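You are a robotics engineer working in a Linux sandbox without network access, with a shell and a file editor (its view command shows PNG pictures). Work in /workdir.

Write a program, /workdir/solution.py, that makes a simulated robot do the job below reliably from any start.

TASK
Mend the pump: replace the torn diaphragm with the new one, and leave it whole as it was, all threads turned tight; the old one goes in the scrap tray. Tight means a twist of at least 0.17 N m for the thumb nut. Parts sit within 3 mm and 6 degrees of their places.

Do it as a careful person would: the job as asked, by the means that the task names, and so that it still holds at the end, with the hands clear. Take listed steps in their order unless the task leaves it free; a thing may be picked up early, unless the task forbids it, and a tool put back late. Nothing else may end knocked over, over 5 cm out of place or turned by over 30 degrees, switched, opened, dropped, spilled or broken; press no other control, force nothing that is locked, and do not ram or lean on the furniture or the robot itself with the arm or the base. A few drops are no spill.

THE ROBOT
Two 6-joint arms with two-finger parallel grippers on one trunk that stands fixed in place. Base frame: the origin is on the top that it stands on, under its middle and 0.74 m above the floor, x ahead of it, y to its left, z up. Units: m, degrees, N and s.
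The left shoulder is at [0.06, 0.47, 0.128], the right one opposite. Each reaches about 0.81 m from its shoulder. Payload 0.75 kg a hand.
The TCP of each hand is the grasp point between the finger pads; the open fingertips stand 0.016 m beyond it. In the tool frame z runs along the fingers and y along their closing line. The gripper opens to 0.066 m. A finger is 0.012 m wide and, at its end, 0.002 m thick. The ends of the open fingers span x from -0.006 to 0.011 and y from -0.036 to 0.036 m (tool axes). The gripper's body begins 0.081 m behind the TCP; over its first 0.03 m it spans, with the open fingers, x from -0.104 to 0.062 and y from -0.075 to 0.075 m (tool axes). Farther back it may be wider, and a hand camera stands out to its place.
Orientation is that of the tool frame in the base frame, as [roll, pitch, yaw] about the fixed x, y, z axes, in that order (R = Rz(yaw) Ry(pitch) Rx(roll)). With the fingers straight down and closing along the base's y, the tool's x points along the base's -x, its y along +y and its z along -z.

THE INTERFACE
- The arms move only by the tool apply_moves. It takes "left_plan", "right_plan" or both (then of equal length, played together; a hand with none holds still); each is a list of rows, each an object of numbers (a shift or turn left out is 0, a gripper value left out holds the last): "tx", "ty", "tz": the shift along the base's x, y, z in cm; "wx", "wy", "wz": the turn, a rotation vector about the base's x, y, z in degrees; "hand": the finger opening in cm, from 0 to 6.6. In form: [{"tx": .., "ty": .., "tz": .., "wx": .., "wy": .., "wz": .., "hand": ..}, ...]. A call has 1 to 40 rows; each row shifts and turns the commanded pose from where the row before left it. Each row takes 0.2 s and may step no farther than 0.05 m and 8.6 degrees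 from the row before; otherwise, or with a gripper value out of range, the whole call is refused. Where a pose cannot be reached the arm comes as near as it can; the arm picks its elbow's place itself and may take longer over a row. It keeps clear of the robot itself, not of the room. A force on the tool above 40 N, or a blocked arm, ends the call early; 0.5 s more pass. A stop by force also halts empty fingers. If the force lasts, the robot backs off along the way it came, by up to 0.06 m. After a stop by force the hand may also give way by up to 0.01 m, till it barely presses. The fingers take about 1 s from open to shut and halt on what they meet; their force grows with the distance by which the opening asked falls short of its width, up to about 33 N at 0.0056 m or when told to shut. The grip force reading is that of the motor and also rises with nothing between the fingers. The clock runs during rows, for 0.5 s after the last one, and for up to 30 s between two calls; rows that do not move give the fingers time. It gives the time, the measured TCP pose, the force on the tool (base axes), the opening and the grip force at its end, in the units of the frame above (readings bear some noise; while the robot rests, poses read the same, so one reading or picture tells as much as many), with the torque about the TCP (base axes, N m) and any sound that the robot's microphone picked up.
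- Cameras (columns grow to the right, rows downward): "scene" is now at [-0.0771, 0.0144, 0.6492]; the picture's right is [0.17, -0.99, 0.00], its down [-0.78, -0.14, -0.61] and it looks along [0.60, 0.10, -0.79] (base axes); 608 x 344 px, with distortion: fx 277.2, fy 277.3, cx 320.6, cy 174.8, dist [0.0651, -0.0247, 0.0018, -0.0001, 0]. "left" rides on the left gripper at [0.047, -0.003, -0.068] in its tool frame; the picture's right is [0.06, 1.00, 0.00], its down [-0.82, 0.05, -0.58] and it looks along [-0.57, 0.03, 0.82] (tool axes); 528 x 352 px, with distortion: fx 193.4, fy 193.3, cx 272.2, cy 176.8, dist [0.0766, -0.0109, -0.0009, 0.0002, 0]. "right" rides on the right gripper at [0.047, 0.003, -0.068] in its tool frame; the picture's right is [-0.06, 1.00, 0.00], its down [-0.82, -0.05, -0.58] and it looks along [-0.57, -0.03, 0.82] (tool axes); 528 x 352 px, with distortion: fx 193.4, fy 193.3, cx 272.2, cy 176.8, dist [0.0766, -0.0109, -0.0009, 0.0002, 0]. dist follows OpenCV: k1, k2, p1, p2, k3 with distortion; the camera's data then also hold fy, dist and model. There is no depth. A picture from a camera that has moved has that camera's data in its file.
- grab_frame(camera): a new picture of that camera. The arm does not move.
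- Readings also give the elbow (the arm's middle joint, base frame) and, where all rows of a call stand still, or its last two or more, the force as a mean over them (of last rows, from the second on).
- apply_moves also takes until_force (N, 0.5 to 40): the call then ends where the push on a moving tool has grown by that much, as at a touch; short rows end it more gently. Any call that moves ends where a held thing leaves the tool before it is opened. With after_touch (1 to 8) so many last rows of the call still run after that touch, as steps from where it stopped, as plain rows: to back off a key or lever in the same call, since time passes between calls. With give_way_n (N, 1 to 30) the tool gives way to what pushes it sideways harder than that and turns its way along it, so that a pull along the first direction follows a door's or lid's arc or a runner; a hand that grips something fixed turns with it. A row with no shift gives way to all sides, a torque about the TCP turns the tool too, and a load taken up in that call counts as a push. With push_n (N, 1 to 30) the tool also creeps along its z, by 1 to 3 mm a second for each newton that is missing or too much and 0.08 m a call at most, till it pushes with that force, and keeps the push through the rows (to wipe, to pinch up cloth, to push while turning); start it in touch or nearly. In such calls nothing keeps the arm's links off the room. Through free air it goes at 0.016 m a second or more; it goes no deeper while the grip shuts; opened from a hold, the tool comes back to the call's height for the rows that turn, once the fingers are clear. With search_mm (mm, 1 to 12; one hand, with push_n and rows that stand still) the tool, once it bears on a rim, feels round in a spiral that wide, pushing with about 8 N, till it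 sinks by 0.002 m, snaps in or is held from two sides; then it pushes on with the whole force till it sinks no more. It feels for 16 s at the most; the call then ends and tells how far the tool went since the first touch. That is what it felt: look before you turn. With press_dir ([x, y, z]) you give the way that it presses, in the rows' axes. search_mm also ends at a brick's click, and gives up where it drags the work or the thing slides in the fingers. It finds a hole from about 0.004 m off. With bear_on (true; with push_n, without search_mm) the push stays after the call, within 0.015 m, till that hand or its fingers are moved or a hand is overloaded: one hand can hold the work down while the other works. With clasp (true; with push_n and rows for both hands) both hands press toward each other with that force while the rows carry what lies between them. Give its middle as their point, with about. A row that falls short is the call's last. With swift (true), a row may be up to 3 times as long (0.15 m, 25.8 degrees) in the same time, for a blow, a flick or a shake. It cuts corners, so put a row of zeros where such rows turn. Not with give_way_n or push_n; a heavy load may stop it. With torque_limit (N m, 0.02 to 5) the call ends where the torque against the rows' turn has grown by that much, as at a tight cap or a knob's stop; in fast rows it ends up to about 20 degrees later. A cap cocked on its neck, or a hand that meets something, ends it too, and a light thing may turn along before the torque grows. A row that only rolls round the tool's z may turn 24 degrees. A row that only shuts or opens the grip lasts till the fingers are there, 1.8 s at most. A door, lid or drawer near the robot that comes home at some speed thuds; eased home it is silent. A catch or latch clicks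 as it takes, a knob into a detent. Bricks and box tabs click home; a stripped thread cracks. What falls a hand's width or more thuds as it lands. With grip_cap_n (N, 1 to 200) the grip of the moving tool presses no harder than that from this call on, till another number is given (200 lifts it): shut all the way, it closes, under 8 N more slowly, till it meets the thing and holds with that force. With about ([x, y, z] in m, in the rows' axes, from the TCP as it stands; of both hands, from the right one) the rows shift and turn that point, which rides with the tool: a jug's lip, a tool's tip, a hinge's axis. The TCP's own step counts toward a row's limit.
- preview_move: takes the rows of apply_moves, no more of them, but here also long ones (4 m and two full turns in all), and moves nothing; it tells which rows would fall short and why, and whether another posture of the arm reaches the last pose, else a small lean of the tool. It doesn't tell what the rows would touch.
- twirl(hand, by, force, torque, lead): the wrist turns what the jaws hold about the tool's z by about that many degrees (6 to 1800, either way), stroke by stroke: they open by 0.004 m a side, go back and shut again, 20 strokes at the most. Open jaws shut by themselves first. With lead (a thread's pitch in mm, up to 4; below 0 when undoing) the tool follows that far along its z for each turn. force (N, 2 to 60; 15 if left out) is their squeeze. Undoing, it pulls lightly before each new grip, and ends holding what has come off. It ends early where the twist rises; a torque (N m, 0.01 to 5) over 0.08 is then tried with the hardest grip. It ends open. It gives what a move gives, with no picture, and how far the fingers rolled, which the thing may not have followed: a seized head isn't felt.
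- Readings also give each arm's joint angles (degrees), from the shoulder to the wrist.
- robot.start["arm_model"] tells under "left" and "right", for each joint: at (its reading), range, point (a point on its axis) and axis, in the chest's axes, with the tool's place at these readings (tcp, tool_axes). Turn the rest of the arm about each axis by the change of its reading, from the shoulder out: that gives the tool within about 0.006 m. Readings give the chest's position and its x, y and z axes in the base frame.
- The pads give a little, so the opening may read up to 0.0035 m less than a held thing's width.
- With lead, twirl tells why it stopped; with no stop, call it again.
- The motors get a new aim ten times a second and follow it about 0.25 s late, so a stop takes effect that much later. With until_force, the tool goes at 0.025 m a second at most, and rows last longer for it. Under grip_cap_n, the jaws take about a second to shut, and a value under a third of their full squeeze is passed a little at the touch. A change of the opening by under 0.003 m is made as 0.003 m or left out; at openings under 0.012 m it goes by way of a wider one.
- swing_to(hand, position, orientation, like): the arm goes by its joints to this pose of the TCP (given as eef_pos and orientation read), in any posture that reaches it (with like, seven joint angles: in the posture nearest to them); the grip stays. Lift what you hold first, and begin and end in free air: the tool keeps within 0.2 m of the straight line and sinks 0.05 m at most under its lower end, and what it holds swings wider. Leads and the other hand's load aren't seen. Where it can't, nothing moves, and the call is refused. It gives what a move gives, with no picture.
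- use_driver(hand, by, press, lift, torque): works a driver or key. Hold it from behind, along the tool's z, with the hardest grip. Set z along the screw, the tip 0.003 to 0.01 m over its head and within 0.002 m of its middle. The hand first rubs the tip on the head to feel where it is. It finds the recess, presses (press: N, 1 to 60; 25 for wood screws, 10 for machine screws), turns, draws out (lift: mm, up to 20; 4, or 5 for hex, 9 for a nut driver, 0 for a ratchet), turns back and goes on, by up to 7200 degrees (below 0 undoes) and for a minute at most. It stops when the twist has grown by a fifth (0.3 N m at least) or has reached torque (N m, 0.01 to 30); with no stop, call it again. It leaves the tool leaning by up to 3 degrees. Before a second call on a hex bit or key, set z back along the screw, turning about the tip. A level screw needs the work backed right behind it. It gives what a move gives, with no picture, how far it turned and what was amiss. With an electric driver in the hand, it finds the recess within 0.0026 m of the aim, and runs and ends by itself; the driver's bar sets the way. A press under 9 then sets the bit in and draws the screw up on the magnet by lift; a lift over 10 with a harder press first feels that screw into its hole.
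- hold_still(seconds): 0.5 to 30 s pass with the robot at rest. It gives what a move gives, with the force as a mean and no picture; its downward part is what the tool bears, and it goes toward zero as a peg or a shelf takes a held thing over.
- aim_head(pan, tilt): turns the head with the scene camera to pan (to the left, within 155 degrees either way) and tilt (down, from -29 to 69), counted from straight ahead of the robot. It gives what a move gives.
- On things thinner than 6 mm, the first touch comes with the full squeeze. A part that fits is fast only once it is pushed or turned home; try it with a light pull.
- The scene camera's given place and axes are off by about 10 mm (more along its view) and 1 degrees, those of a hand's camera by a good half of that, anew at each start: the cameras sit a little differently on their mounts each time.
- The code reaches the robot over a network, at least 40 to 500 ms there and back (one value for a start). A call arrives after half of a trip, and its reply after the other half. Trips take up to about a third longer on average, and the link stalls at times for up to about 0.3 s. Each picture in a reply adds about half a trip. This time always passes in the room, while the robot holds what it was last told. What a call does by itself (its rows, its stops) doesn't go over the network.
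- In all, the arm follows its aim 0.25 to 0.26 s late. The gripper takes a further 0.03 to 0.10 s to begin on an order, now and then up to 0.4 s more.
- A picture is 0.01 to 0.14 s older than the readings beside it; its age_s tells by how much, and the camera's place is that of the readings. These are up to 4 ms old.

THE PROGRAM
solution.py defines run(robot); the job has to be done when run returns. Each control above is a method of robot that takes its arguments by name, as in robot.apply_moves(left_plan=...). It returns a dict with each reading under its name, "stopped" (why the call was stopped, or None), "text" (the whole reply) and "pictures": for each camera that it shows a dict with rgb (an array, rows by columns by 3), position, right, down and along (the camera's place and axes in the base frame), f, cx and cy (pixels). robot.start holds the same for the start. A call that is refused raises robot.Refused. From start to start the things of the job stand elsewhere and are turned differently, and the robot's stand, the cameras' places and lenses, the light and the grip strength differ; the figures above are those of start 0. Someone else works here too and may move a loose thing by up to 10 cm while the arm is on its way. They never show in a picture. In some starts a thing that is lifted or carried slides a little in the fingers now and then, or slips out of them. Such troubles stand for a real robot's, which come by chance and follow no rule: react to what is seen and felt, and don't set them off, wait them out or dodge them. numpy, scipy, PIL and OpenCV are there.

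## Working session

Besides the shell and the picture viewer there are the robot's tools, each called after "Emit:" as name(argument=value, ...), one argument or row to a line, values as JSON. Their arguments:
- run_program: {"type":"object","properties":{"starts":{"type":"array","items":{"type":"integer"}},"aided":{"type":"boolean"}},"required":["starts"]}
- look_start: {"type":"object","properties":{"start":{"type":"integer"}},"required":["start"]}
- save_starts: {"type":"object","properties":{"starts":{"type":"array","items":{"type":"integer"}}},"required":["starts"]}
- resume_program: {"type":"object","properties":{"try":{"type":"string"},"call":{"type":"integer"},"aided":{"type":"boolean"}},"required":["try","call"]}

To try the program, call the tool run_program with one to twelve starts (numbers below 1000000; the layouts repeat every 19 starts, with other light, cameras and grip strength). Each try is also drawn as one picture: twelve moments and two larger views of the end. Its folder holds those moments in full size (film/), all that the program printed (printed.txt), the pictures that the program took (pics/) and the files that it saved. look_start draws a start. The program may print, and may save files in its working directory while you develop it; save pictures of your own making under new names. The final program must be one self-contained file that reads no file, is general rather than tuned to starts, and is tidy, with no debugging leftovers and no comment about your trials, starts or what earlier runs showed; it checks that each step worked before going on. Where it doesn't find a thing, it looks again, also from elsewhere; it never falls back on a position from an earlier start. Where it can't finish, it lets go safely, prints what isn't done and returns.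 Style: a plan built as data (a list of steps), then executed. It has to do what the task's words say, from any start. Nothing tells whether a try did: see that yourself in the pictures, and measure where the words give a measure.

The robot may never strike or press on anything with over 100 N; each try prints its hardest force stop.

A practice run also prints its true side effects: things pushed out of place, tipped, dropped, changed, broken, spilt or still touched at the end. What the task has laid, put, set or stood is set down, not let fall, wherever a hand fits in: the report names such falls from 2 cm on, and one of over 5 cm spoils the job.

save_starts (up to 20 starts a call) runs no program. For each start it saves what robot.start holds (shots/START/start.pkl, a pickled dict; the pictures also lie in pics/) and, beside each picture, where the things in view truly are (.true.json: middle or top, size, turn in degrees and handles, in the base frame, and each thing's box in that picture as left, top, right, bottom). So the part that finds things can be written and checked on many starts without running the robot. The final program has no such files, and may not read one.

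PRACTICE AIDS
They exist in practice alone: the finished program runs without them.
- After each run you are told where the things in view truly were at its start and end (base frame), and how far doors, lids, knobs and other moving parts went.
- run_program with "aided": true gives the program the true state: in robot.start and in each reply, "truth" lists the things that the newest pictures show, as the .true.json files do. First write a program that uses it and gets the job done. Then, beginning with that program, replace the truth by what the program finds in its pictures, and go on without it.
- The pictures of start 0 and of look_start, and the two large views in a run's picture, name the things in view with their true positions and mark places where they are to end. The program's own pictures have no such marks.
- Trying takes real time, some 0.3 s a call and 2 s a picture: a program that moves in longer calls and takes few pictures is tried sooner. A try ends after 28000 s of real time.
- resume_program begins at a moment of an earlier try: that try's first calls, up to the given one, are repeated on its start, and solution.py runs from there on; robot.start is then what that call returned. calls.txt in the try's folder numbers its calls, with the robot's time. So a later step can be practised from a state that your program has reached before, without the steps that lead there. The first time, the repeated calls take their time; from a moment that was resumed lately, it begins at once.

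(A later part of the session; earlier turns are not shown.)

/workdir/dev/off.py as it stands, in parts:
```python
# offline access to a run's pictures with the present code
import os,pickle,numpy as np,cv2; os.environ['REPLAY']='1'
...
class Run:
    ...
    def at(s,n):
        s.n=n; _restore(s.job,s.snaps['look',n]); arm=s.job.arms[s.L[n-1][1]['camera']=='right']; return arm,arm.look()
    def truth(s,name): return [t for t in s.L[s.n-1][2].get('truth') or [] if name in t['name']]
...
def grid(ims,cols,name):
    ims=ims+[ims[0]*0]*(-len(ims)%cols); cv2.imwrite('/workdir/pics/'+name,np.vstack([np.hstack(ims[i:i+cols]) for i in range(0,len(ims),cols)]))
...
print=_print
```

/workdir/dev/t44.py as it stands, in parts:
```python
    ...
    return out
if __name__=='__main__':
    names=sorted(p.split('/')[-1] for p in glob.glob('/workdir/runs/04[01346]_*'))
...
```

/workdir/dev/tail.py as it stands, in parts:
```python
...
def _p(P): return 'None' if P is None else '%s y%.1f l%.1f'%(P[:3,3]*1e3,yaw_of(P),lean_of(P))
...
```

```bash
cd /workdir/runs && awk '$1>=195 && $1<=250' 047_start231/trace.txt | cut -c1-220; echo; awk '$1>=108 && $1<=185' 047_start416/trace.txt | cut -c1-220
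```

```text
 198     settle [-0.1  0.7  0.4 -0.1 -0.2 -0. ]
 198 > shut_on left second nut
 200     roll 139 Mz -0.04 F[-0.5  2.2  1.8] gap 0.0231 True
 208     settle [ 0.8 -0.2 -0.5 -0.3  0.1  0.2]
 208 > shut_on left second nut
 210     roll 139 Mz 0.0 F[-0.1 -1.2  0.7] gap 0.0223 True
 212    STOPPED apply_moves stopped in row 7 (left hand): the held thing left the tool; the commanded pose is now the measured one
 212 !! take the second nut off: the second nut slipped out of the fingers
 212 > recover
 215 > find second nut [137.1  19.1 167.5] y-120.1 l0.4
 215     route left [array([128.,  79., 250.])]
 217       fit#15 q0.87 [-0.   0.4 -0.1  0.   0.   0. ]
 217       fit#16 q0.52 [-0.   0.4  5.5 -0.3 -0.1 -0. ]
 217     seated second nut False None
 217       search 0.73 [143.1 -85.9   0. ] y0.0 l0.0 0.70 [164.1 -79.9   0. ] y0.0 l0.0
 217       search 0.32 [153.9 -43.9  12. ] y0.0 l0.0 0.10 [ 98.4 -34.9  12. ] y0.0 l0.0
 217       search 0.68 [156.9 -43.9  36. ] y0.0 l0.0 0.37 [134.4 -43.9  36. ] y0.0 l0.0
 217       search 1.01 [141.9 -10.9  98. ] y0.0 l0.0 0.10 [89.4 56.6 98. ] y0.0 l0.0
 217       search 1.01 [138.9  13.1 138. ] y0.0 l0.0 0.10 [225.9 127.1 138. ] y0.0 l0.0
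 217       search 1.01 [140.4  -3.4 110. ] y0.0 l0.0 0.10 [ 90.9  61.1 110. ] y0.0 l0.0
 217       search 1.01 [141.9  -4.9 108.7] y0.0 l0.0 0.10 [ 92.4  58.1 108.7] y0.0 l0.0
 217       lie 1 [138.9   9.9 155. ] y180.0 l180.0
 217       fit#17 q0.56 [ 0.9  4.1 -4.2  1.1  0.8  0. ]
 217     track second nut None None
 217       lie 1 [154.3 -80.3   0. ] y0.0 l0.0
 217       fit#18 q0.63 [-7.8 -2.9  0.2 -1.  -0.2 -0.1]
 217     track second nut [147.6 -82.9   0.2] y0.0 l0.3 [0.0]
 217 > take_up second nut left
 217 > sight left second nut
 217     route left [array([192., -52., 140.]), array([192., -52., 110.])]
 220       search 0.10 [146.1  -7.9   0. ] y0.0 l0.0 0.10 [188.1  34.1   0. ] y0.0 l0.0
 220       search 0.10 [153.9  -9.4  12. ] y0.0 l0.0 0.10 [191.4  28.1  12. ] y0.0 l0.0
 220       search 0.10 [165.9 -13.9  36. ] y0.0 l0.0 0.10 [198.9  19.1  36. ] y0.0 l0.0
 220       search 0.09 [161.4  17.6  98. ] y0.0 l0.0 0.09 [216.9  -9.4  98. ] y0.0 l0.0
 220       search 0.07 [216.9 -24.4 138. ] y0.0 l0.0 0.05 [194.4 -40.9 138. ] y0.0 l0.0
 220       search 0.09 [204.9 -21.4 110. ] y0.0 l0.0 0.09 [176.4   8.6 110. ] y0.0 l0.0
 220       search 0.09 [204.9 -19.9 108.7] y0.0 l0.0 0.09 [174.9   8.6 108.7] y0.0 l0.0
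 220     route left [array([ 67., -34., 170.])]
 222       search 0.10 [179.1  52.1   0. ] y0.0 l0.0 0.10 [120.6 -30.4   0. ] y0.0 l0.0
 222       search 0.10 [171.9  49.1  12. ] y0.0 l0.0 0.10 [141.9 107.6  12. ] y0.0 l0.0
 222       search 0.10 [156.9  40.1  36. ] y0.0 l0.0 0.10 [128.4  92.6  36. ] y0.0 l0.0
 222       search 0.10 [ 81.9 -19.9  98. ] y0.0 l0.0 0.10 [54.9  7.1 98. ] y0.0 l0.0
 222       search 0.10 [ 60.9 -16.9 138. ] y0.0 l0.0 0.10 [ 48.9   1.1 138. ] y0.0 l0.0
 222       search 0.10 [ 75.9 -18.4 110. ] y0.0 l0.0 0.10 [ 54.9   4.1 110. ] y0.0 l0.0
 222       search 0.10 [ 75.9 -18.4 108.7] y0.0 l0.0 0.10 [ 54.9   4.1 108.7] y0.0 l0.0
 222 > sight right second nut
 222     route left [array([ 67., -33., 210.]), array([296., 468., 335.])]
 224     route right [array([ 148., -138.,  110.])]
 226       search 0.23 [120.6 -33.4   0. ] y0.0 l0.0 0.10 [72.6 31.1  0. ] y0.0 l0.0
 226       search 0.19 [122.4 -43.9  12. ] y0.0 l0.0 0.10 [78.9 13.1 12. ] y0.0 l0.0
 226       search 0.14 [185.4 136.1  36. ] y0.0 l0.0 0.10 [ 87.9 -24.4  36. ] y0.0 l0.0
 226       search 0.47 [171.9 -12.4  98. ] y0.0 l0.0 0.10 [87.9 49.1 98. ] y0.0 l0.0
 226       search 0.04 [ 45.9 -43.9 138. ] y0.0 l0.0 0.04 [ 68.4 -43.9 138. ] y0.0 l0.0
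 226       search 0.29 [167.4 -43.9 110. ] y0.0 l0.0 0.10 [ 99.9   5.6 110. ] y0.0 l0.0
 226       search 0.30 [167.4 -39.4 108.7] y0.0 l0.0 0.10 [ 98.4  10.1 108.7] y0.0 l0.0
 226     route right [array([ 58., -83., 170.])]
 228       search 0.10 [119.1 -22.9   0. ] y0.0 l0.0 0.10 [141.6  -1.9   0. ] y0.0 l0.0
 228       search 0.10 [113.4 -25.9  12. ] y0.0 l0.0 0.10 [113.4  92.6  12. ] y0.0 l0.0
 228       search 0.10 [102.9 -28.9  36. ] y0.0 l0.0 0.10 [81.9 52.1 36. ] y0.0 l0.0
 228       search 0.10 [ 68.4 -43.9  98. ] y0.0 l0.0 0.10 [182.4 -31.9  98. ] y0.0 l0.0
 228       search 0.10 [128.4 -43.9 138. ] y0.0 l0.0 0.10 [113.4 -24.4 138. ] y0.0 l0.0
 228       search 0.10 [ 60.9 -43.9 110. ] y0.0 l0.0 0.10 [165.9 -34.9 110. ] y0.0 l0.0
 228       search 0.10 [ 60.9 -43.9 108.7] y0.0 l0.0 0.10 [167.4 -34.9 108.7] y0.0 l0.0
 228 !! take the second nut off: the second nut is not where it was
 228 > recover
 229 > find second nut [147.6 -82.9   0.2] y0.0 l0.3
 229 > sight right second nut
 229     route right [array([ 148., -138.,  110.])]
 231       search 0.25 [120.6 -34.9   0. ] y0.0 l0.0 0.10 [74.1 29.6  0. ] y0.0 l0.0
 231       search 0.21 [120.9 -42.4  12. ] y0.0 l0.0 0.10 [78.9 13.1 12. ] y0.0 l0.0
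 231       search 0.10 [ 87.9 -24.4  36. ] y0.0 l0.0 0.10 [179.4  -7.9  36. ] y0.0 l0.0
 231       search 0.49 [173.4  -7.9  98. ] y0.0 l0.0 0.10 [90.9 49.1 98. ] y0.0 l0.0
 231       search 0.04 [ 45.9 -43.9 138. ] y0.0 l0.0 0.04 [ 68.4 -43.9 138. ] y0.0 l0.0
 231       search 0.31 [168.9 -39.4 110. ] y0.0 l0.0 0.10 [ 99.9   5.6 110. ] y0.0 l0.0
 231       search 0.32 [170.4 -34.9 108.7] y0.0 l0.0 0.10 [ 99.9  11.6 108.7] y0.0 l0.0
 231     route right [array([ 58., -83., 170.])]
 233       search 0.10 [119.1 -21.4   0. ] y0.0 l0.0 0.10 [135.6  -6.4   0. ] y0.0 l0.0
 233       search 0.10 [113.4 -24.4  12. ] y0.0 l0.0 0.10 [111.9  91.1  12. ] y0.0 l0.0
 233       search 0.10 [ 99.9 -28.9  36. ] y0.0 l0.0 0.10 [84.9 56.6 36. ] y0.0 l0.0
 233       search 0.10 [ 68.4 -43.9  98. ] y0.0 l0.0 0.10 [180.9 -31.9  98. ] y0.0 l0.0
 233       search 0.10 [126.9 -43.9 138. ] y0.0 l0.0 0.10 [113.4 -27.4 138. ] y0.0 l0.0
 233       search 0.10 [ 59.4 -43.9 110. ] y0.0 l0.0 0.10 [164.4 -34.9 110. ] y0.0 l0.0
 233       search 0.10 [ 60.9 -43.9 108.7] y0.0 l0.0 0.10 [165.9 -34.9 108.7] y0.0 l0.0
 233     route right [array([168., -83., 170.])]
 235       search 0.10 [188.1  38.6   0. ] y0.0 l0.0 0.10 [128.1 -27.4   0. ] y0.0 l0.0
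 235       search 0.10 [158.4 104.6  12. ] y0.0 l0.0 0.10 [132.9 -28.9  12. ] y0.0 l0.0
 235       search 0.10 [174.9  74.6  36. ] y0.0 l0.0 0.10 [189.9  59.6  36. ] y0.0 l0.0
 235       search 0.10 [164.4 -43.9  98. ] y0.0 l0.0 0.10 [210.9  -1.9  98. ] y0.0 l0.0
 235       search 0.10 [212.4 -25.9 138. ] y0.0 l0.0 0.10 [200.4  -6.4 138. ] y0.0 l0.0
 235       search 0.10 [210.9  -9.4 110. ] y0.0 l0.0 0.10 [192.9  13.1 110. ] y0.0 l0.0
 235       search 0.10 [210.9  -6.4 108.7] y0.0 l0.0 0.10 [167.4 -43.9 108.7] y0.0 l0.0
 235     route right [array([ 300., -470.,  335.])]
 238       search 1.01 [197.5 255.    0. ] y0.0 l0.0 1.00 [190.   27.5   0. ] y0.0 l0.0
 238 > sight left second nut
 238     route left [array([-99., 416., 109.])]
 240       search 0.70 [-177.   405.5    0. ] y0.0 l0.0 0.67 [-27.  555.5   0. ] y0.0 l0.0
 240       search 0.04 [ 45.9 -43.9  12. ] y0.0 l0.0 0.04 [ 68.4 -43.9  12. ] y0.0 l0.0
 240       search 0.04 [ 45.9 -43.9  36. ] y0.0 l0.0 0.04 [ 68.4 -43.9  36. ] y0.0 l0.0
 240       search 0.04 [ 45.9 -43.9  98. ] y0.0 l0.0 0.04 [ 68.4 -43.9  98. ] y0.0 l0.0
 240       search 0.04 [ 45.9 -43.9 138. ] y0.0 l0.0 0.04 [ 68.4 -43.9 138. ] y0.0 l0.0
 240       search 0.04 [ 45.9 -43.9 110. ] y0.0 l0.0 0.04 [ 68.4 -43.9 110. ] y0.0 l0.0
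 240       search 0.04 [ 45.9 -43.9 108.7] y0.0 l0.0 0.04 [ 68.4 -43.9 108.7] y0.0 l0.0
 240       lie 1 [-184.2  394.3    0. ] y0.0 l0.0
 240       fit#19 q0.57 [ 3.7  3.5 -0.2  0.3 -0.1 -0. ]
 240     track second nut None None
 240       lie 1 [-151.5  425.9    4.4] y150.0 l45.0
 240       fit#20 q0.63 [-1.  -0.7 -2.6 10.5 11.9 -5.9]
 240     track second nut [-148.5  425.3    3.6] y143.7 l54.9 [0.0]
 240 > take_up second nut left
 240 > sight left second nut
 240     route left [array([-90., 429., 109.])]
 242       search 0.76 [-208.5  380.3    0. ] y0.0 l0.0 0.71 [-36.  554.3   0. ] y0.0 l0.0
 242       search 0.04 [ 45.9 -43.9  12. ] y0.0 l0.0 0.04 [ 68.4 -43.9  12. ] y0.0 l0.0
 242       search 0.04 [ 45.9 -43.9  36. ] y0.0 l0.0 0.04 [ 68.4 -43.9  36. ] y0.0 l0.0
 242       search 0.04 [ 45.9 -43.9  98. ] y0.0 l0.0 0.04 [ 68.4 -43.9  98. ] y0.0 l0.0
 242       search 0.04 [ 45.9 -43.9 138. ] y0.0 l0.0 0.04 [ 68.4 -43.9 138. ] y0.0 l0.0
 242       search 0.04 [ 45.9 -43.9 110. ] y0.0 l0.0 0.04 [ 68.4 -43.9 110. ] y0.0 l0.0
 242       search 0.04 [ 45.9 -43.9 108.7] y0.0 l0.0 0.04 [ 68.4 -43.9 108.7] y0.0 l0.0
 242       lie 1 [-209.3  374.7    0. ] y0.0 l0.0
 242       fit#21 q0.52 [ 2.6  1.5 -0.3  0.5 -0.4 -0. ]
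 242     track second nut None None
 242       lie 1 [-151.8  432.6    4.4] y150.0 l45.0
 242       fit#22 q0.41 [-0.8  3.8 -1.1  4.6  4.2 -2.6]
 242     track second nut None None
 242       lie 1 [-20.9 558.7   4.4] y120.0 l45.0
 242       fit#23 q0.35 [-2.1  0.6 -2.3  1.3 -0.3 -0.7]
 242     track second nut None None
 242     route left [array([-144.,  517.,  169.])]
 245 !! take the second nut off: the left arm fell short
 245 > recover
 247 !! take the second nut off: row 1 steps farther than a row can; nothing moved
 247 > recover
 249 !! take the second nut off: row 1 steps farther than a row can; nothing moved
 249 > recover

 109     settle [ 0.1 -0.4  1.6 -0.  -0.   0. ]
 109 > shut_on right first nut
 111     roll 136 Mz 0.03 F[-1.5 -0.5 -0.8] gap 0.0226 True
 114       fit#11 q0.98 [ 0.9 -0.  -0.1 -0.  -0.1  0. ]
 114     grip [  0.3   0.   23.7  -0.4   0.  180. ] gap 0.0226 square True world [333.2 -44.8 167.9] y18.3 l0.6
 114 > lay_down right right
 114     route right [array([ 277., -152.,  330.]), array([ 438., -229.,   68.])]
 116    STOPPED apply_moves stopped in row 17 (right hand): the held thing left the tool; the commanded pose is now the measured one
 116    SOUND ['heard: thud']
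 116 !! take the first nut off: the first nut slipped out of the fingers
 116 > recover
 118 > find first nut [ 386.3 -166.9  142.8] y-68.7 l1.9
 118 > sight right first nut
 118     route right [array([ 369., -224.,  109.])]
 120       search 1.01 [ 356.3 -180.4    0. ] y0.0 l0.0 0.70 [ 306.8 -129.4    0. ] y0.0 l0.0
 120       search 0.71 [ 389.8 -119.1   12. ] y0.0 l0.0 0.69 [ 308.8 -137.1   12. ] y0.0 l0.0
 120       search 0.72 [ 377.8 -147.6   36. ] y0.0 l0.0 0.59 [ 313.3 -155.1   36. ] y0.0 l0.0
 120       search 0.78 [418.3 -84.6  98. ] y0.0 l0.0 0.75 [440.8 -54.6  98. ] y0.0 l0.0
 120       search 0.31 [ 380.8 -153.6  138. ] y0.0 l0.0 0.04 [ 260.8 -155.1  138. ] y0.0 l0.0
 120       search 0.81 [ 412.3 -105.6  110. ] y0.0 l0.0 0.80 [425.8 -87.6 110. ] y0.0 l0.0
 120       search 0.81 [ 407.8 -108.6  108.7] y0.0 l0.0 0.80 [433.3 -77.1 108.7] y0.0 l0.0
 120       lie 1 [ 365.3 -179.1   12. ] y-165.0 l90.0
 120       fit#12 q0.92 [ 1.  -1.3 -0.5 -2.3  0.4  0. ]
 120     track first nut [ 365.6 -178.    11.3] y16.9 l90.5 [0.0]
 120 > take_up first nut right
 120 > sight right first nut
 120     route right [array([ 348., -234.,  109.])]
 122       search 1.01 [ 356.6 -181.     0. ] y0.0 l0.0 0.64 [ 395.6 -110.5    0. ] y0.0 l0.0
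 122       search 0.65 [ 388.3 -117.6   12. ] y0.0 l0.0 0.61 [ 373.3 -138.6   12. ] y0.0 l0.0
 122       search 0.69 [ 368.8 -153.6   36. ] y0.0 l0.0 0.44 [ 376.3 -132.6   36. ] y0.0 l0.0
 122       search 0.86 [359.8 -53.1  98. ] y0.0 l0.0 0.77 [406.3 -90.6  98. ] y0.0 l0.0
 122       search 0.16 [ 355.3 -155.1  138. ] y0.0 l0.0 0.04 [ 260.8 -155.1  138. ] y0.0 l0.0
 122       search 0.80 [412.3 -93.6 110. ] y0.0 l0.0 0.79 [ 391.3 -120.6  110. ] y0.0 l0.0
 122       search 0.80 [421.3 -83.1 108.7] y0.0 l0.0 0.78 [ 392.8 -116.1  108.7] y0.0 l0.0
 122       lie 2 [ 365.6 -178.1   12. ] y-165.0 l90.0
 122       fit#13 q0.91 [ 0.  -0.5 -0.1 -3.1  1.3  0. ]
 122     track first nut [ 365.7 -177.8   11.9] y17.5 l91.1 [0.0]
 122     route right [array([ 353., -176.,   69.])]
 125       search 1.01 [ 358.2 -182.3    0. ] y0.0 l0.0 0.77 [ 391.2 -108.8    0. ] y0.0 l0.0
 125       search 0.80 [ 365.8 -134.1   12. ] y0.0 l0.0 0.43 [ 346.3 -143.1   12. ] y0.0 l0.0
 125       search 0.42 [355.3  -5.1  36. ] y0.0 l0.0 0.42 [ 440.8 -155.1   36. ] y0.0 l0.0
 125       search 0.54 [ 394.3 -134.1   98. ] y0.0 l0.0 0.53 [ 422.8 -155.1   98. ] y0.0 l0.0
 125       search 0.45 [ 437.8 -144.6  138. ] y0.0 l0.0 0.34 [430.3 -92.1 138. ] y0.0 l0.0
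 125       search 0.56 [ 437.8 -153.6  110. ] y0.0 l0.0 0.39 [ 404.8 -129.6  110. ] y0.0 l0.0
 125       search 0.59 [ 433.3 -155.1  108.7] y0.0 l0.0 0.36 [ 400.3 -132.6  108.7] y0.0 l0.0
 125       lie 3 [ 364.8 -178.6   12. ] y-165.0 l90.0
 125       fit#14 q0.91 [ 0.5 -0.9 -0.8 -2.6  0.9  0. ]
 125     track first nut [ 365.4 -177.7   11.5] y17.1 l90.8 [0.73]
 130     settle [-0.6 -0.4  0.5  0.1  0.1  0. ]
 138     lower [ 0.3 -1.3  0.5 -0.1 -0.4 -0.3] F[0.5 0.3 2.2]
 141     settle [-0.6 -0.4 -1.   0.3 -0.   0.1]
 142       search 0.88 [ 336.9 -186.7    0. ] y0.0 l0.0 0.83 [ 392.4 -170.2    0. ] y0.0 l0.0
 142       search 0.28 [ 436.3 -155.1   12. ] y0.0 l0.0 0.24 [ 388.3 -155.1   12. ] y0.0 l0.0
 142       search 0.40 [ 415.3 -147.6   36. ] y0.0 l0.0 0.32 [ 437.8 -146.1   36. ] y0.0 l0.0
 142       search 0.41 [ 401.8 -108.6   98. ] y0.0 l0.0 0.24 [ 419.8 -138.6   98. ] y0.0 l0.0
 142       search 0.04 [ 260.8 -155.1  138. ] y0.0 l0.0 0.04 [ 283.3 -155.1  138. ] y0.0 l0.0
 142       search 0.48 [422.8 -95.1 110. ] y0.0 l0.0 0.12 [ 437.8 -141.6  110. ] y0.0 l0.0
 142       search 0.46 [421.3 -96.6 108.7] y0.0 l0.0 0.11 [ 434.8 -140.1  108.7] y0.0 l0.0
 142       lie 1 [ 348.1 -182.7    0. ] y0.0 l0.0
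 142       fit#15 q0.36 [ 6.6  1.7  0.2  0.  -5.  -0. ]
 142     track first nut None None
 142       lie 1 [ 389.4 -168.3    4.4] y-150.0 l45.0
 142       fit#16 q0.34 [ 0.2  0.5 -1.7 -4.7  0.2  2.6]
 142     track first nut None None
 142       lie 1 [ 383.6 -172.6    0. ] y0.0 l0.0
 142       fit#17 q0.51 [-5.3 -1.7 -0.3 -2.   7.9  0. ]
 142     track first nut None None
 142 !! take the first nut off: the first nut does not lie between the fingers
 142 > recover
 144 > take_up first nut right
 144 > sight right first nut
 144     route right [array([ 348., -234.,  109.])]
 146       search 1.01 [ 356.4 -180.7    0. ] y0.0 l0.0 0.67 [ 395.4 -110.2    0. ] y0.0 l0.0
 146       search 0.67 [ 388.3 -122.1   12. ] y0.0 l0.0 0.63 [ 370.3 -140.1   12. ] y0.0 l0.0
 146       search 0.71 [ 367.3 -155.1   36. ] y0.0 l0.0 0.56 [ 376.3 -135.6   36. ] y0.0 l0.0
 146       search 0.79 [436.3 -56.1  98. ] y0.0 l0.0 0.79 [356.8 -57.6  98. ] y0.0 l0.0
 146       search 0.12 [ 355.3 -155.1  138. ] y0.0 l0.0 0.04 [ 260.8 -155.1  138. ] y0.0 l0.0
 146       search 0.81 [412.3 -92.1 110. ] y0.0 l0.0 0.79 [ 391.3 -119.1  110. ] y0.0 l0.0
 146       search 0.81 [422.8 -81.6 108.7] y0.0 l0.0 0.78 [ 392.8 -116.1  108.7] y0.0 l0.0
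 146       lie 1 [ 365.5 -179.4   12. ] y-165.0 l90.0
 146       fit#18 q0.86 [-0.2 -0.7 -0.1 -0.7  0.7 -0. ]
 146     track first nut [ 365.4 -178.8   12.1] y15.6 l90.6 [0.0]
 146     route right [array([ 272., -258.,  220.]), array([ 353., -176.,   70.])]
 150       search 1.00 [ 356.4 -180.3    0. ] y0.0 l0.0 0.80 [ 372.9 -129.3    0. ] y0.0 l0.0
 150       search 0.83 [ 364.3 -134.1   12. ] y0.0 l0.0 0.48 [ 344.8 -143.1   12. ] y0.0 l0.0
 150       search 0.40 [350.8 -57.6  36. ] y0.0 l0.0 0.40 [ 437.8 -155.1   36. ] y0.0 l0.0
 150       search 0.55 [ 421.3 -155.1   98. ] y0.0 l0.0 0.54 [ 394.3 -132.6   98. ] y0.0 l0.0
 150       search 0.47 [ 437.8 -143.1  138. ] y0.0 l0.0 0.41 [428.8 -98.1 138. ] y0.0 l0.0
 150       search 0.56 [ 433.3 -155.1  110. ] y0.0 l0.0 0.44 [ 406.3 -128.1  110. ] y0.0 l0.0
 150       search 0.58 [ 434.8 -153.6  108.7] y0.0 l0.0 0.42 [ 400.3 -131.1  108.7] y0.0 l0.0
 150       lie 2 [ 364.6 -178.2   12. ] y-165.0 l90.0
 150       fit#19 q0.89 [ 0.6 -0.4 -1.1 -2.7  0.8  0. ]
 150     track first nut [ 365.7 -177.6   11.4] y17.2 l90.7 [0.41]
 152     settle [-0.2  0.1 -1.5  0.1  0.   0.1]
 159     lower [ 0.1 -0.5  0.1 -0.1  0.2 -0.1] F[-0.2  0.5  0.8]
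 159     settle [ 0.1 -0.5  0.1 -0.1  0.2 -0.1]
 160       search 0.87 [ 341.7 -185.1    0. ] y0.0 l0.0 0.84 [ 395.7 -168.6    0. ] y0.0 l0.0
 160       search 0.23 [ 389.8 -135.6   12. ] y0.0 l0.0 0.23 [ 398.8 -155.1   12. ] y0.0 l0.0
 160       search 0.41 [ 400.3 -155.1   36. ] y0.0 l0.0 0.31 [ 427.3 -107.1   36. ] y0.0 l0.0
 160       search 0.34 [ 403.3 -107.1   98. ] y0.0 l0.0 0.20 [ 416.8 -140.1   98. ] y0.0 l0.0
 160       search 0.04 [ 260.8 -155.1  138. ] y0.0 l0.0 0.04 [ 283.3 -155.1  138. ] y0.0 l0.0
 160       search 0.39 [ 424.3 -101.1  110. ] y0.0 l0.0 0.14 [ 436.3 -140.1  110. ] y0.0 l0.0
 160       search 0.39 [ 422.8 -101.1  108.7] y0.0 l0.0 0.13 [ 433.3 -140.1  108.7] y0.0 l0.0
 160       lie 1 [ 352.9 -181.9    0. ] y0.0 l0.0
 160       fit#20 q0.40 [ 2.3  0.9  0.9  1.6 -5.7 -0. ]
 160     track first nut None None
 160       lie 1 [ 382.9 -172.9    0. ] y0.0 l0.0
 160       fit#21 q0.49 [-10.8  -2.5   3.    2.    1.    0. ]
 160     track first nut None None
 160       lie 1 [ 384.5 -171.8    0. ] y0.0 l0.0
 160       fit#22 q0.44 [ 1.3 -0.9  0.4  0.   1.2 -0. ]
 160     track first nut None None
 160 !! take the first nut off: the first nut does not lie between the fingers
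 160 > recover
 162 > take_up first nut right
 162 > sight right first nut
 162     route right [array([ 272., -258.,  220.]), array([ 348., -234.,  109.])]
 165       search 1.01 [ 356.7 -182.1    0. ] y0.0 l0.0 0.67 [ 395.7 -108.6    0. ] y0.0 l0.0
 165       search 0.67 [ 388.3 -120.6   12. ] y0.0 l0.0 0.63 [ 373.3 -140.1   12. ] y0.0 l0.0
 165       search 0.71 [ 370.3 -152.1   36. ] y0.0 l0.0 0.30 [ 374.8 -131.1   36. ] y0.0 l0.0
 165       search 0.83 [427.3 -66.6  98. ] y0.0 l0.0 0.78 [403.3 -98.1  98. ] y0.0 l0.0
 165       search 0.04 [ 260.8 -155.1  138. ] y0.0 l0.0 0.04 [ 283.3 -155.1  138. ] y0.0 l0.0
 165       search 0.81 [ 395.8 -120.6  110. ] y0.0 l0.0 0.78 [ 425.8 -135.6  110. ] y0.0 l0.0
 165       search 0.81 [ 397.3 -117.6  108.7] y0.0 l0.0 0.78 [ 430.3 -131.1  108.7] y0.0 l0.0
 165       lie 1 [ 364.9 -179.3   12. ] y-165.0 l90.0
 165       fit#23 q0.91 [ 0.1 -0.3 -0.8 -1.8  0.9  0. ]
 165     track first nut [ 365.6 -178.8   11.8] y16.4 l90.8 [0.0]
 165     route right [array([ 347., -236.,  140.]), array([ 353., -177.,   69.])]
 169       search 1.00 [ 356.6 -180.3    0. ] y0.0 l0.0 0.77 [ 391.1 -109.8    0. ] y0.0 l0.0
 169       search 0.82 [ 365.8 -134.1   12. ] y0.0 l0.0 0.50 [359.8  12.9  12. ] y0.0 l0.0
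 169       search 0.42 [323.8 -77.1  36. ] y0.0 l0.0 0.39 [350.8 -54.6  36. ] y0.0 l0.0
 169       search 0.52 [ 394.3 -134.1   98. ] y0.0 l0.0 0.51 [ 424.3 -155.1   98. ] y0.0 l0.0
 169       search 0.47 [ 437.8 -144.6  138. ] y0.0 l0.0 0.37 [428.8 -98.1 138. ] y0.0 l0.0
 169       search 0.55 [ 436.3 -155.1  110. ] y0.0 l0.0 0.41 [ 404.8 -129.6  110. ] y0.0 l0.0
 169       search 0.58 [ 433.3 -155.1  108.7] y0.0 l0.0 0.39 [ 400.3 -132.6  108.7] y0.0 l0.0
 169       lie 2 [ 365.7 -178.3   12. ] y-165.0 l90.0
 169       fit#24 q0.85 [ 0.3 -0.6 -0.2 -2.8  0.8 -0. ]
 169     track first nut [ 365.8 -177.7   11.7] y17.3 l90.7 [0.52]
 171     settle [ 0.  -0.4 -0.8 -0.   0.1  0.1]
 178     lower [ 0.2  1.2  1.4  0.1 -0.3  0.2] F[0.5 0.5 1.4]
 181     settle [-0.1 -0.4  0.  -0.1 -0.3  0.1]
 182       search 0.87 [ 341.8 -185.2    0. ] y0.0 l0.0 0.84 [ 395.8 -168.7    0. ] y0.0 l0.0
 182       search 0.28 [ 395.8 -155.1   12. ] y0.0 l0.0 0.26 [ 440.8 -155.1   12. ] y0.0 l0.0
 182       search 0.37 [ 403.3 -155.1   36. ] y0.0 l0.0 0.35 [ 440.8 -147.6   36. ] y0.0 l0.0
 182       search 0.47 [ 400.3 -108.6   98. ] y0.0 l0.0 0.24 [ 439.3 -114.6   98. ] y0.0 l0.0
 182       search 0.04 [ 260.8 -155.1  138. ] y0.0 l0.0 0.04 [ 283.3 -155.1  138. ] y0.0 l0.0
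 182       search 0.49 [421.3 -96.6 110. ] y0.0 l0.0 0.13 [440.8 -81.6 110. ] y0.0 l0.0
 182       search 0.50 [419.8 -98.1 108.7] y0.0 l0.0 0.24 [440.8 -81.6 108.7] y0.0 l0.0
 182       lie 1 [ 353. -182.    0.] y0.0 l0.0
 182       fit#25 q0.44 [ 2.3  1.5  0.4  2.4 -4.9 -0. ]
 182     track first nut None None
 182       lie 1 [ 383. -173.    0.] y0.0 l0.0
 182       fit#26 q0.49 [ 2.3 -1.2 -1.8 -3.   8.2  0. ]
 182     track first nut None None
 182       lie 1 [ 384.6 -171.9    0. ] y0.0 l0.0
 182       fit#27 q0.51 [ 0.8 -2.3 -1.8 -3.1  7.9 -0. ]
 182     track first nut None None
 182 !! take the first nut off: the first nut does not lie between the fingers
 182 > recover
 184 > take_up first nut right
 184 > sight right first nut
 184     route right [array([ 271., -257.,  220.]), array([ 348., -234.,  109.])]
```

```bash
cd /workdir/dev && cat > t45.py <<'EOF'
from off import *
import sys
def sheet(name,ns,out,cols=3):
    R=Run(name); ims=[]
    for n in ns:
        r=R.L[n-1][2]; cam=R.L[n-1][1]['camera']
        im=np.ascontiguousarray(r['pictures'][cam]['rgb'][...,::-1]); im=cv2.resize(im,(528,352))
        cv2.putText(im,f'{name[4:]} {n}',(5,18),0,0.6,(255,255,0),2); ims.append(im)
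        print(n,[(t['name'],np.array(t['centre'])*1e3,t.get('yaw'),t.get('tilt')) for t in r.get('truth') or [] if 'nut' in t['name']])
    grid(ims,cols,out)
if __name__=='__main__':
    sheet(sys.argv[1],list(map(int,sys.argv[3:])),sys.argv[2])
EOF
python t45.py 047_start416 m416.png 120 125 142 160 182 207; python t45.py 047_start225 m225.png 124 126 129 132 137 141 144 148 151; python t45.py 047_start231 m231.png 217 220 222 226 238 240
```

```text
120 [('thumb nut', array([ 364., -190.,   11.]), 106.0, 90), ('thumb nut', array([379., -93., 146.]), -90.0, 0)]
125 [('thumb nut', array([ 364., -190.,   11.]), 106.0, 90), ('thumb nut', array([379., -93., 146.]), -90.0, 0)]
142 [('thumb nut', array([ 364., -190.,   11.]), 106.0, 90), ('thumb nut', array([379., -93., 146.]), -90.0, 0)]
160 [('thumb nut', array([ 364., -190.,   11.]), 106.0, 90), ('thumb nut', array([379., -93., 146.]), -90.0, 0)]
182 [('thumb nut', array([ 364., -190.,   11.]), 106.0, 90), ('thumb nut', array([379., -93., 146.]), -90.0, 0)]
207 [('thumb nut', array([ 364., -190.,   11.]), 106.0, 90), ('thumb nut', array([379., -93., 146.]), -90.0, 0)]
124 [('thumb nut', array([358., -57.,  11.]), -19.0, 90), ('thumb nut', array([ 71., -57., 146.]), 90.0, 0)]
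126 [('thumb nut', array([358., -57.,  11.]), -19.0, 90), ('thumb nut', array([ 71., -57., 146.]), 90.0, 0)]
129 [('thumb nut', array([358., -57.,  11.]), -19.0, 90), ('thumb nut', array([ 71., -57., 146.]), 90.0, 0)]
132 [('thumb nut', array([358., -57.,  11.]), -19.0, 90), ('thumb nut', array([ 71., -57., 146.]), 90.0, 0)]
137 [('thumb nut', array([358., -57.,  11.]), -19.0, 90), ('thumb nut', array([ 71., -57., 146.]), 90.0, 0)]
141 [('thumb nut', array([358., -57.,  11.]), -19.0, 90), ('thumb nut', array([ 71., -57., 146.]), 90.0, 0)]
144 [('thumb nut', array([358., -57.,  11.]), -19.0, 90), ('thumb nut', array([ 71., -57., 146.]), 90.0, 0)]
148 [('thumb nut', array([358., -57.,  11.]), -19.0, 90), ('thumb nut', array([ 71., -57., 146.]), 90.0, 0)]
151 [('thumb nut', array([358., -57.,  11.]), -19.0, 90), ('thumb nut', array([ 71., -57., 146.]), 90.0, 0)]
217 [('thumb nut', array([205., 249.,   9.]), 133.0, 0), ('thumb nut', array([132.,  17., 152.]), -119.0, 25)]
220 [('thumb nut', array([205., 249.,   9.]), 133.0, 0), ('thumb nut', array([132.,  17., 152.]), -119.0, 25)]
222 [('thumb nut', array([205., 249.,   9.]), 133.0, 0), ('thumb nut', array([132.,  17., 152.]), -119.0, 25)]
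226 [('thumb nut', array([205., 249.,   9.]), 133.0, 0), ('thumb nut', array([132.,  17., 152.]), -119.0, 25)]
238 [('thumb nut', array([205., 249.,   9.]), 133.0, 0), ('thumb nut', array([132.,  17., 152.]), -119.0, 25)]
240 [('thumb nut', array([205., 249.,   9.]), 133.0, 0), ('thumb nut', array([132.,  17., 152.]), -119.0, 25)]
```

View /workdir/pics/m416.png

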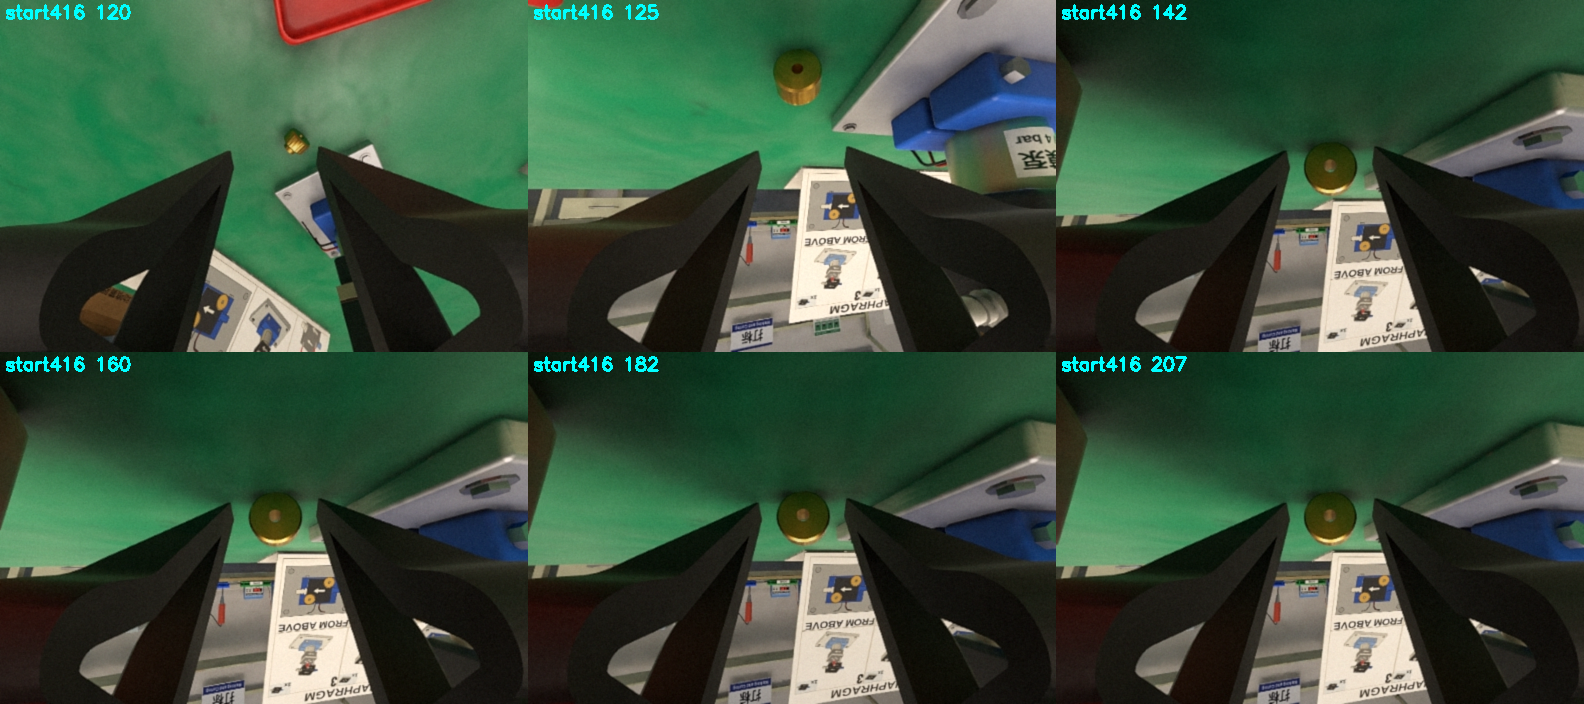

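View /workdir/pics/m225.png

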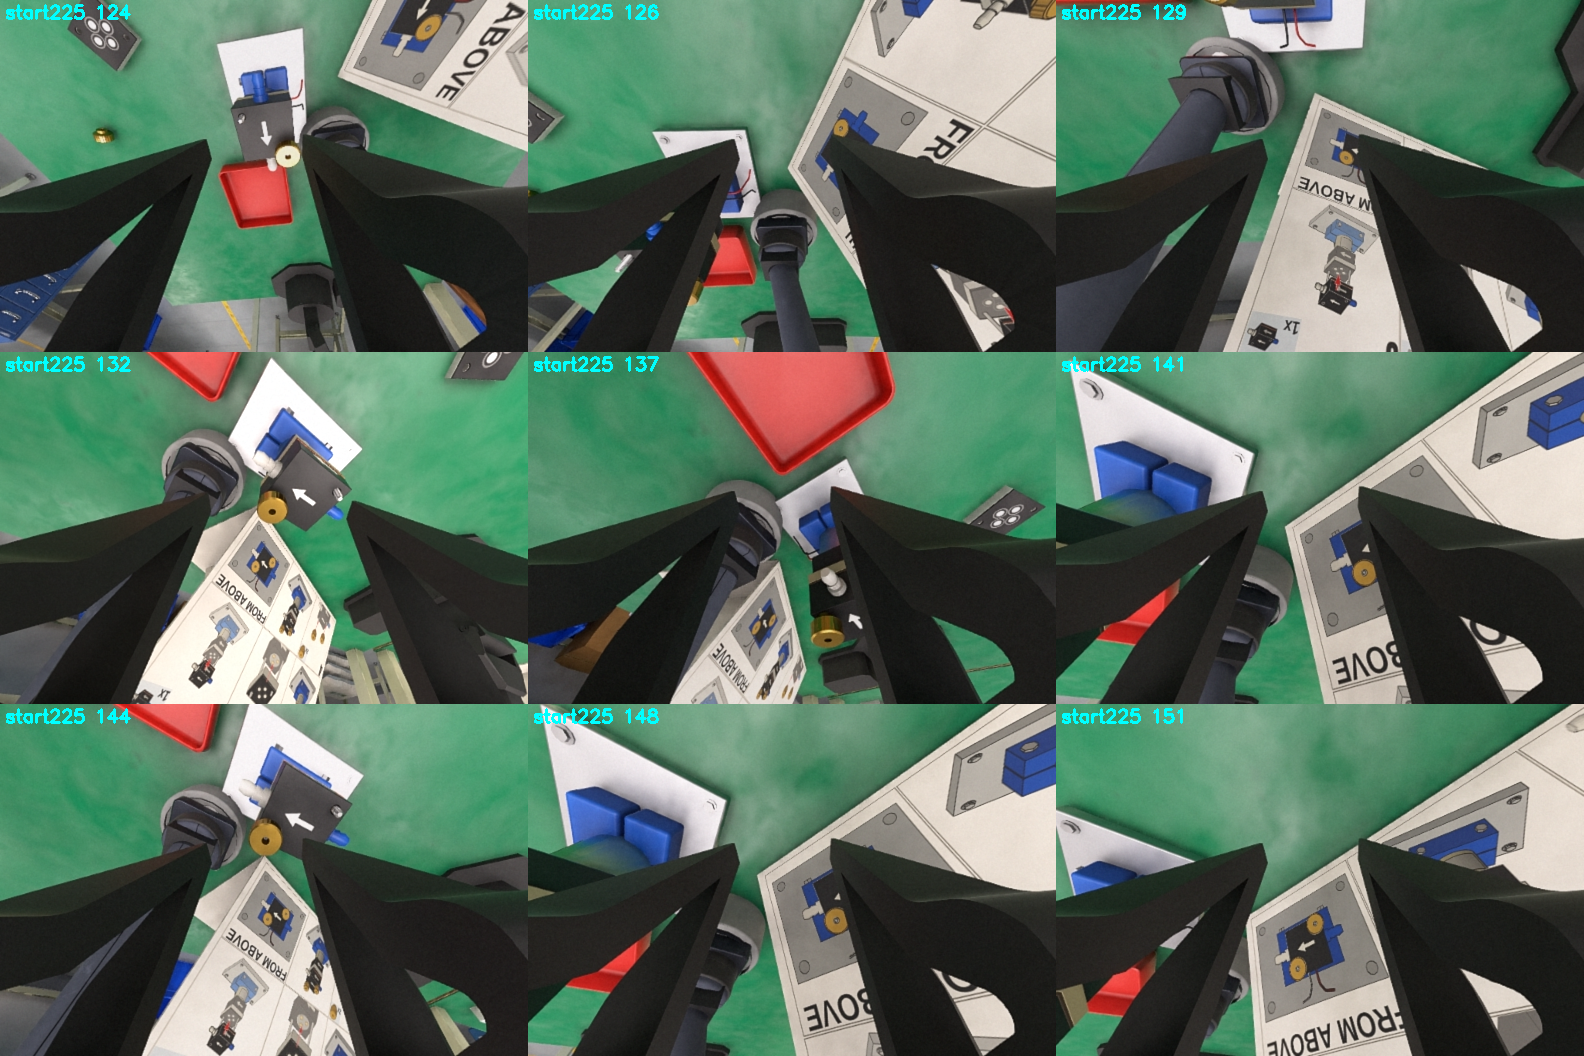

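View /workdir/pics/m231.png

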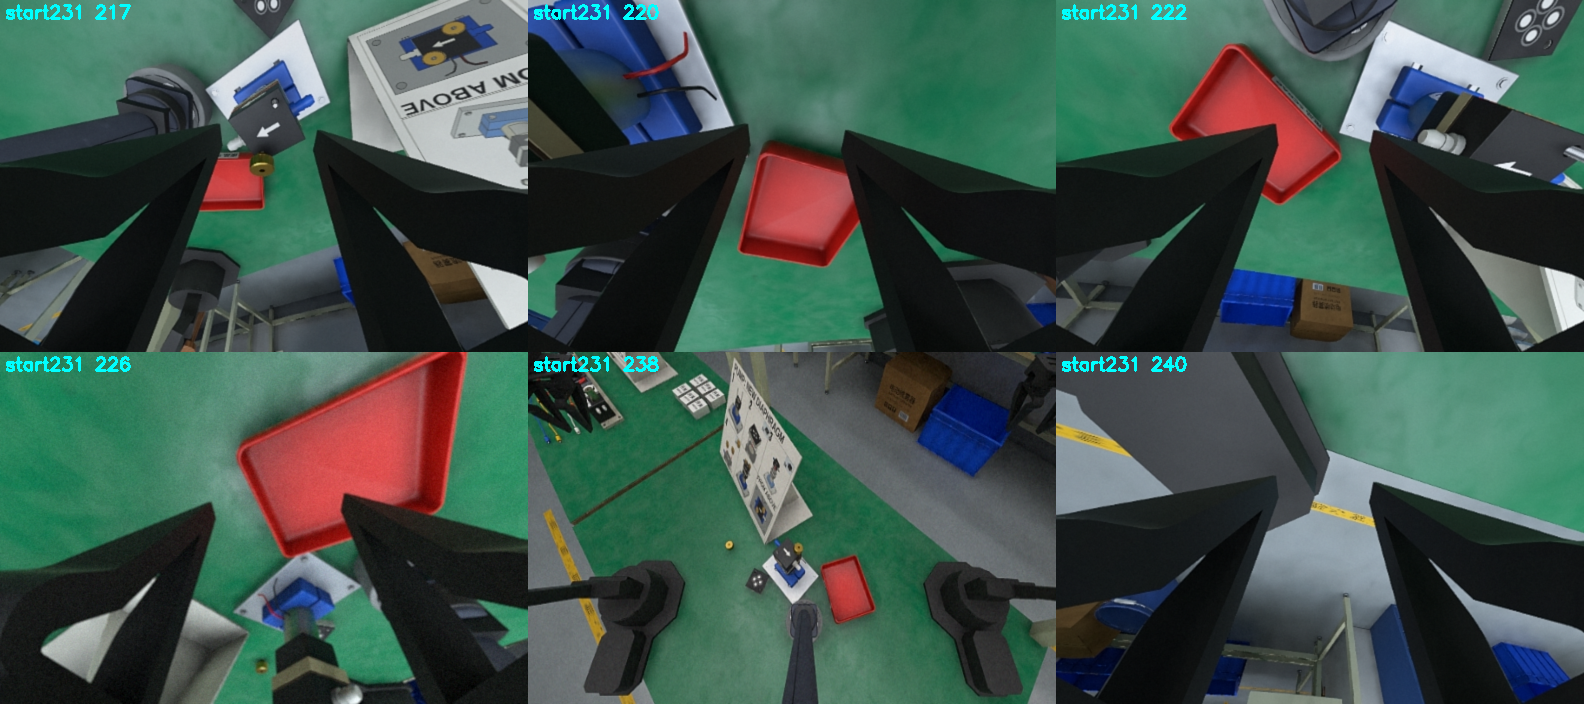

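```bash
cd /workdir/dev && ls; cat > t46.py <<'EOF'
from off import *
R=Run('047_start231')
for i in range(236,252):
    k,kw,r=R.L[i]
    if isinstance(r,str): print(i+1,k,'REFUSED',r, kw.get('left_plan',[None])[0]); continue
    print(i+1,k,len(kw.get('left_plan',[])),np.array(r['left_eef_pos'])*1e3,r['left_orientation'],r['left_joint angles'],r['stopped'],[l for l in r['text'].split('\n') if 'short' in l or 'note' in l][:2])
    if k=='swing_to': print('     ',kw)
print(R.start['arm_model']['left']['range'])
R=Run('047_start225'); R.at(124); print(R.job.leaflet is not None and _p(R.job.leaflet))
for n in R.looks[:8]:
    R.n=n; print(n,[(t['name'],t['centre'],t['yaw']) for t in R.truth('leaf')])
print([(i+1,t['centre'],t['yaw']) for i,(k,kw,r) in enumerate(R.L) if k=='grab_frame' for t in r.get('truth') or [] if 'leaf' in t['name']][:3])
EOF
python t46.py; head -30 ../runs/047_start225/trace.txt | cut -c1-200; grep -n "search" ../runs/047_start225/trace.txt | sed -n 8,12p
```

```text
__pycache__
arm.py
ba1.pkl
ba1.py
collect.py
devlib.py
ed.py
exp.py
final_042.py
final_045.py
geo.py
kin.py
off.py
parts.py
pump.py
rec.py
replay.py
res.py
s1.py
s2.py
s3.py
s4.py
s5.py
s6.py
sum.sh
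t1.pkl
t1.py
t10.py
t11.py
t12.py
t13.py
t14.py
t15.py
t16.py
t17.py
t18.py
t19.py
t2.py
t20.py
t21.py
t22.py
t23.py
t24.py
t25.py
t26.py
t27.py
t28.py
t29.py
t3.py
t30.py
t31.py
t32.py
t33.py
t34.py
t35.py
t4.pkl
t4.py
t40.py
t41.py
t42.py
t43.py
t44.py
t45.py
t5.pkl
t5.py
t6.py
t7.py
t8.py
t9.py
tail.py
track.py
x1.py
zoom.py
237 aim_head 0 [290.4 469.2 339.7] [-179.5, 0.4, 178.9] [-0.3, -20.7, 0.0, 89.2, 0.6, 111.0, -1.3] None []
   0       fit#0 q0.99 [-0.7  3.5 -2.4 -0.5  0.3 -0. ]
   0       fit#1 q0.99 [ 3.1 -7.2 -4.5 -0.3 -0.3  0.4]
   0 STEP find the leaflet, to keep clear of it
  10       search 0.64 [-170. -220.    0.] y68.0 l0.0
  10 STEP find the pump and the tray
  10 > survey
  10     route left [array([300., 470., 335.])]
  12     route right [array([ 300., -470.,  335.])]
  20       search 0.84 [ 80. -60.   0.] y90.0 l0.0 0.19 [-385.  459.    0.] y-30.0 l0.0
  20       search 0.85 [107. -60.   0.] y90.0 l0.0 0.40 [-223. -390.    0.] y10.0 l0.0
  20       search 0.83 [ 92. -54.   0.] y90.0 l0.0 0.45 [-139. -246.    0.] y-100.0 l0.0
  20       search 0.80 [120. 115.   0.] y90.0 l0.0 0.19 [115. 215.   0.] y90.0 l0.0
  20       search 0.72 [150. 120.   0.] y90.0 l0.0 0.26 [130. 225.   0.] y114.0 l0.0
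  20       search 0.79 [135. 125.   0.] y90.0 l0.0 0.20 [130. 225.   0.] y90.0 l0.0
  20 STEP measure the pump
  20 > measure_pump
  20     route right [array([104., -90., 250.])]
  22       search 0.81 [ 79. -84.   0.] y96.0 l0.0
  22       fit#2 q0.86 [ 0.6 11.4  2.6  4.5 -0.1 -3.7]
  22       fit#3 q0.86 [ 0.6 11.4  2.6  4.5 -0.1 -3.7]
  22     route right [array([113., -96., 222.])]
  24       fit#4 q0.87 [ 0.5  1.2  0.5  0.3 -0.2 -0. ]
  24     route right [array([101., -69., 202.])]
  26       fit#5 q0.79 [ 0.2 -1.   0.1  0.   0.   0. ]
  26     route right [array([101., -69., 210.]), array([  50., -100.,  202.])]
  29       fit#6 q0.87 [ 1.3  0.1  0.5 -0.  -0.  -0. ]
  29     route right [array([ 73., -69., 210.]), array([ 73., -69., 202.])]
  32       fit#7 q0.90 [-0.  -0.4  0.2 -0.   0.1 -0. ]
  32     route right [array([  81., -132.,  210.]), array([  81., -132.,  197.])]
  35       fit#8 q0.89 [-0.   0.1  0.4  0.   0.  -0. ]
18:  22       search 0.81 [ 79. -84.   0.] y96.0 l0.0
31:  35       search 0.71 [-182. -252.    0.] y69.5 l0.0
36:  38       search 0.92 [ 277.5 -147.5    0. ] y30.0 l0.0 0.43 [122.5 -47.5   0. ] y50.0 l0.0
39:  40       search 1.01 [ 283.5 -183.5    0. ] y30.0 l0.0 0.40 [ 138. -125.    0.] y20.0 l0.0
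94: 124       search 0.73 [82.4 27.2  0. ] y0.0 l0.0 0.67 [91.4 -2.8  0. ] y0.0 l0.0Traceback (most recent call last):
  File "/workdir/dev/t46.py", line 6, in <module>
    print(i+1,k,len(kw.get('left_plan',[])),np.array(r['left_eef_pos'])*1e3,r['left_orientation'],r['left_joint angles'],r['stopped'],[l for l in r['text'].split('\n') if 'short' in l or 'note' in l][:2])
                                                     ~^^^^^^^^^^^^^^^^
KeyError: 'left_eef_pos'
```

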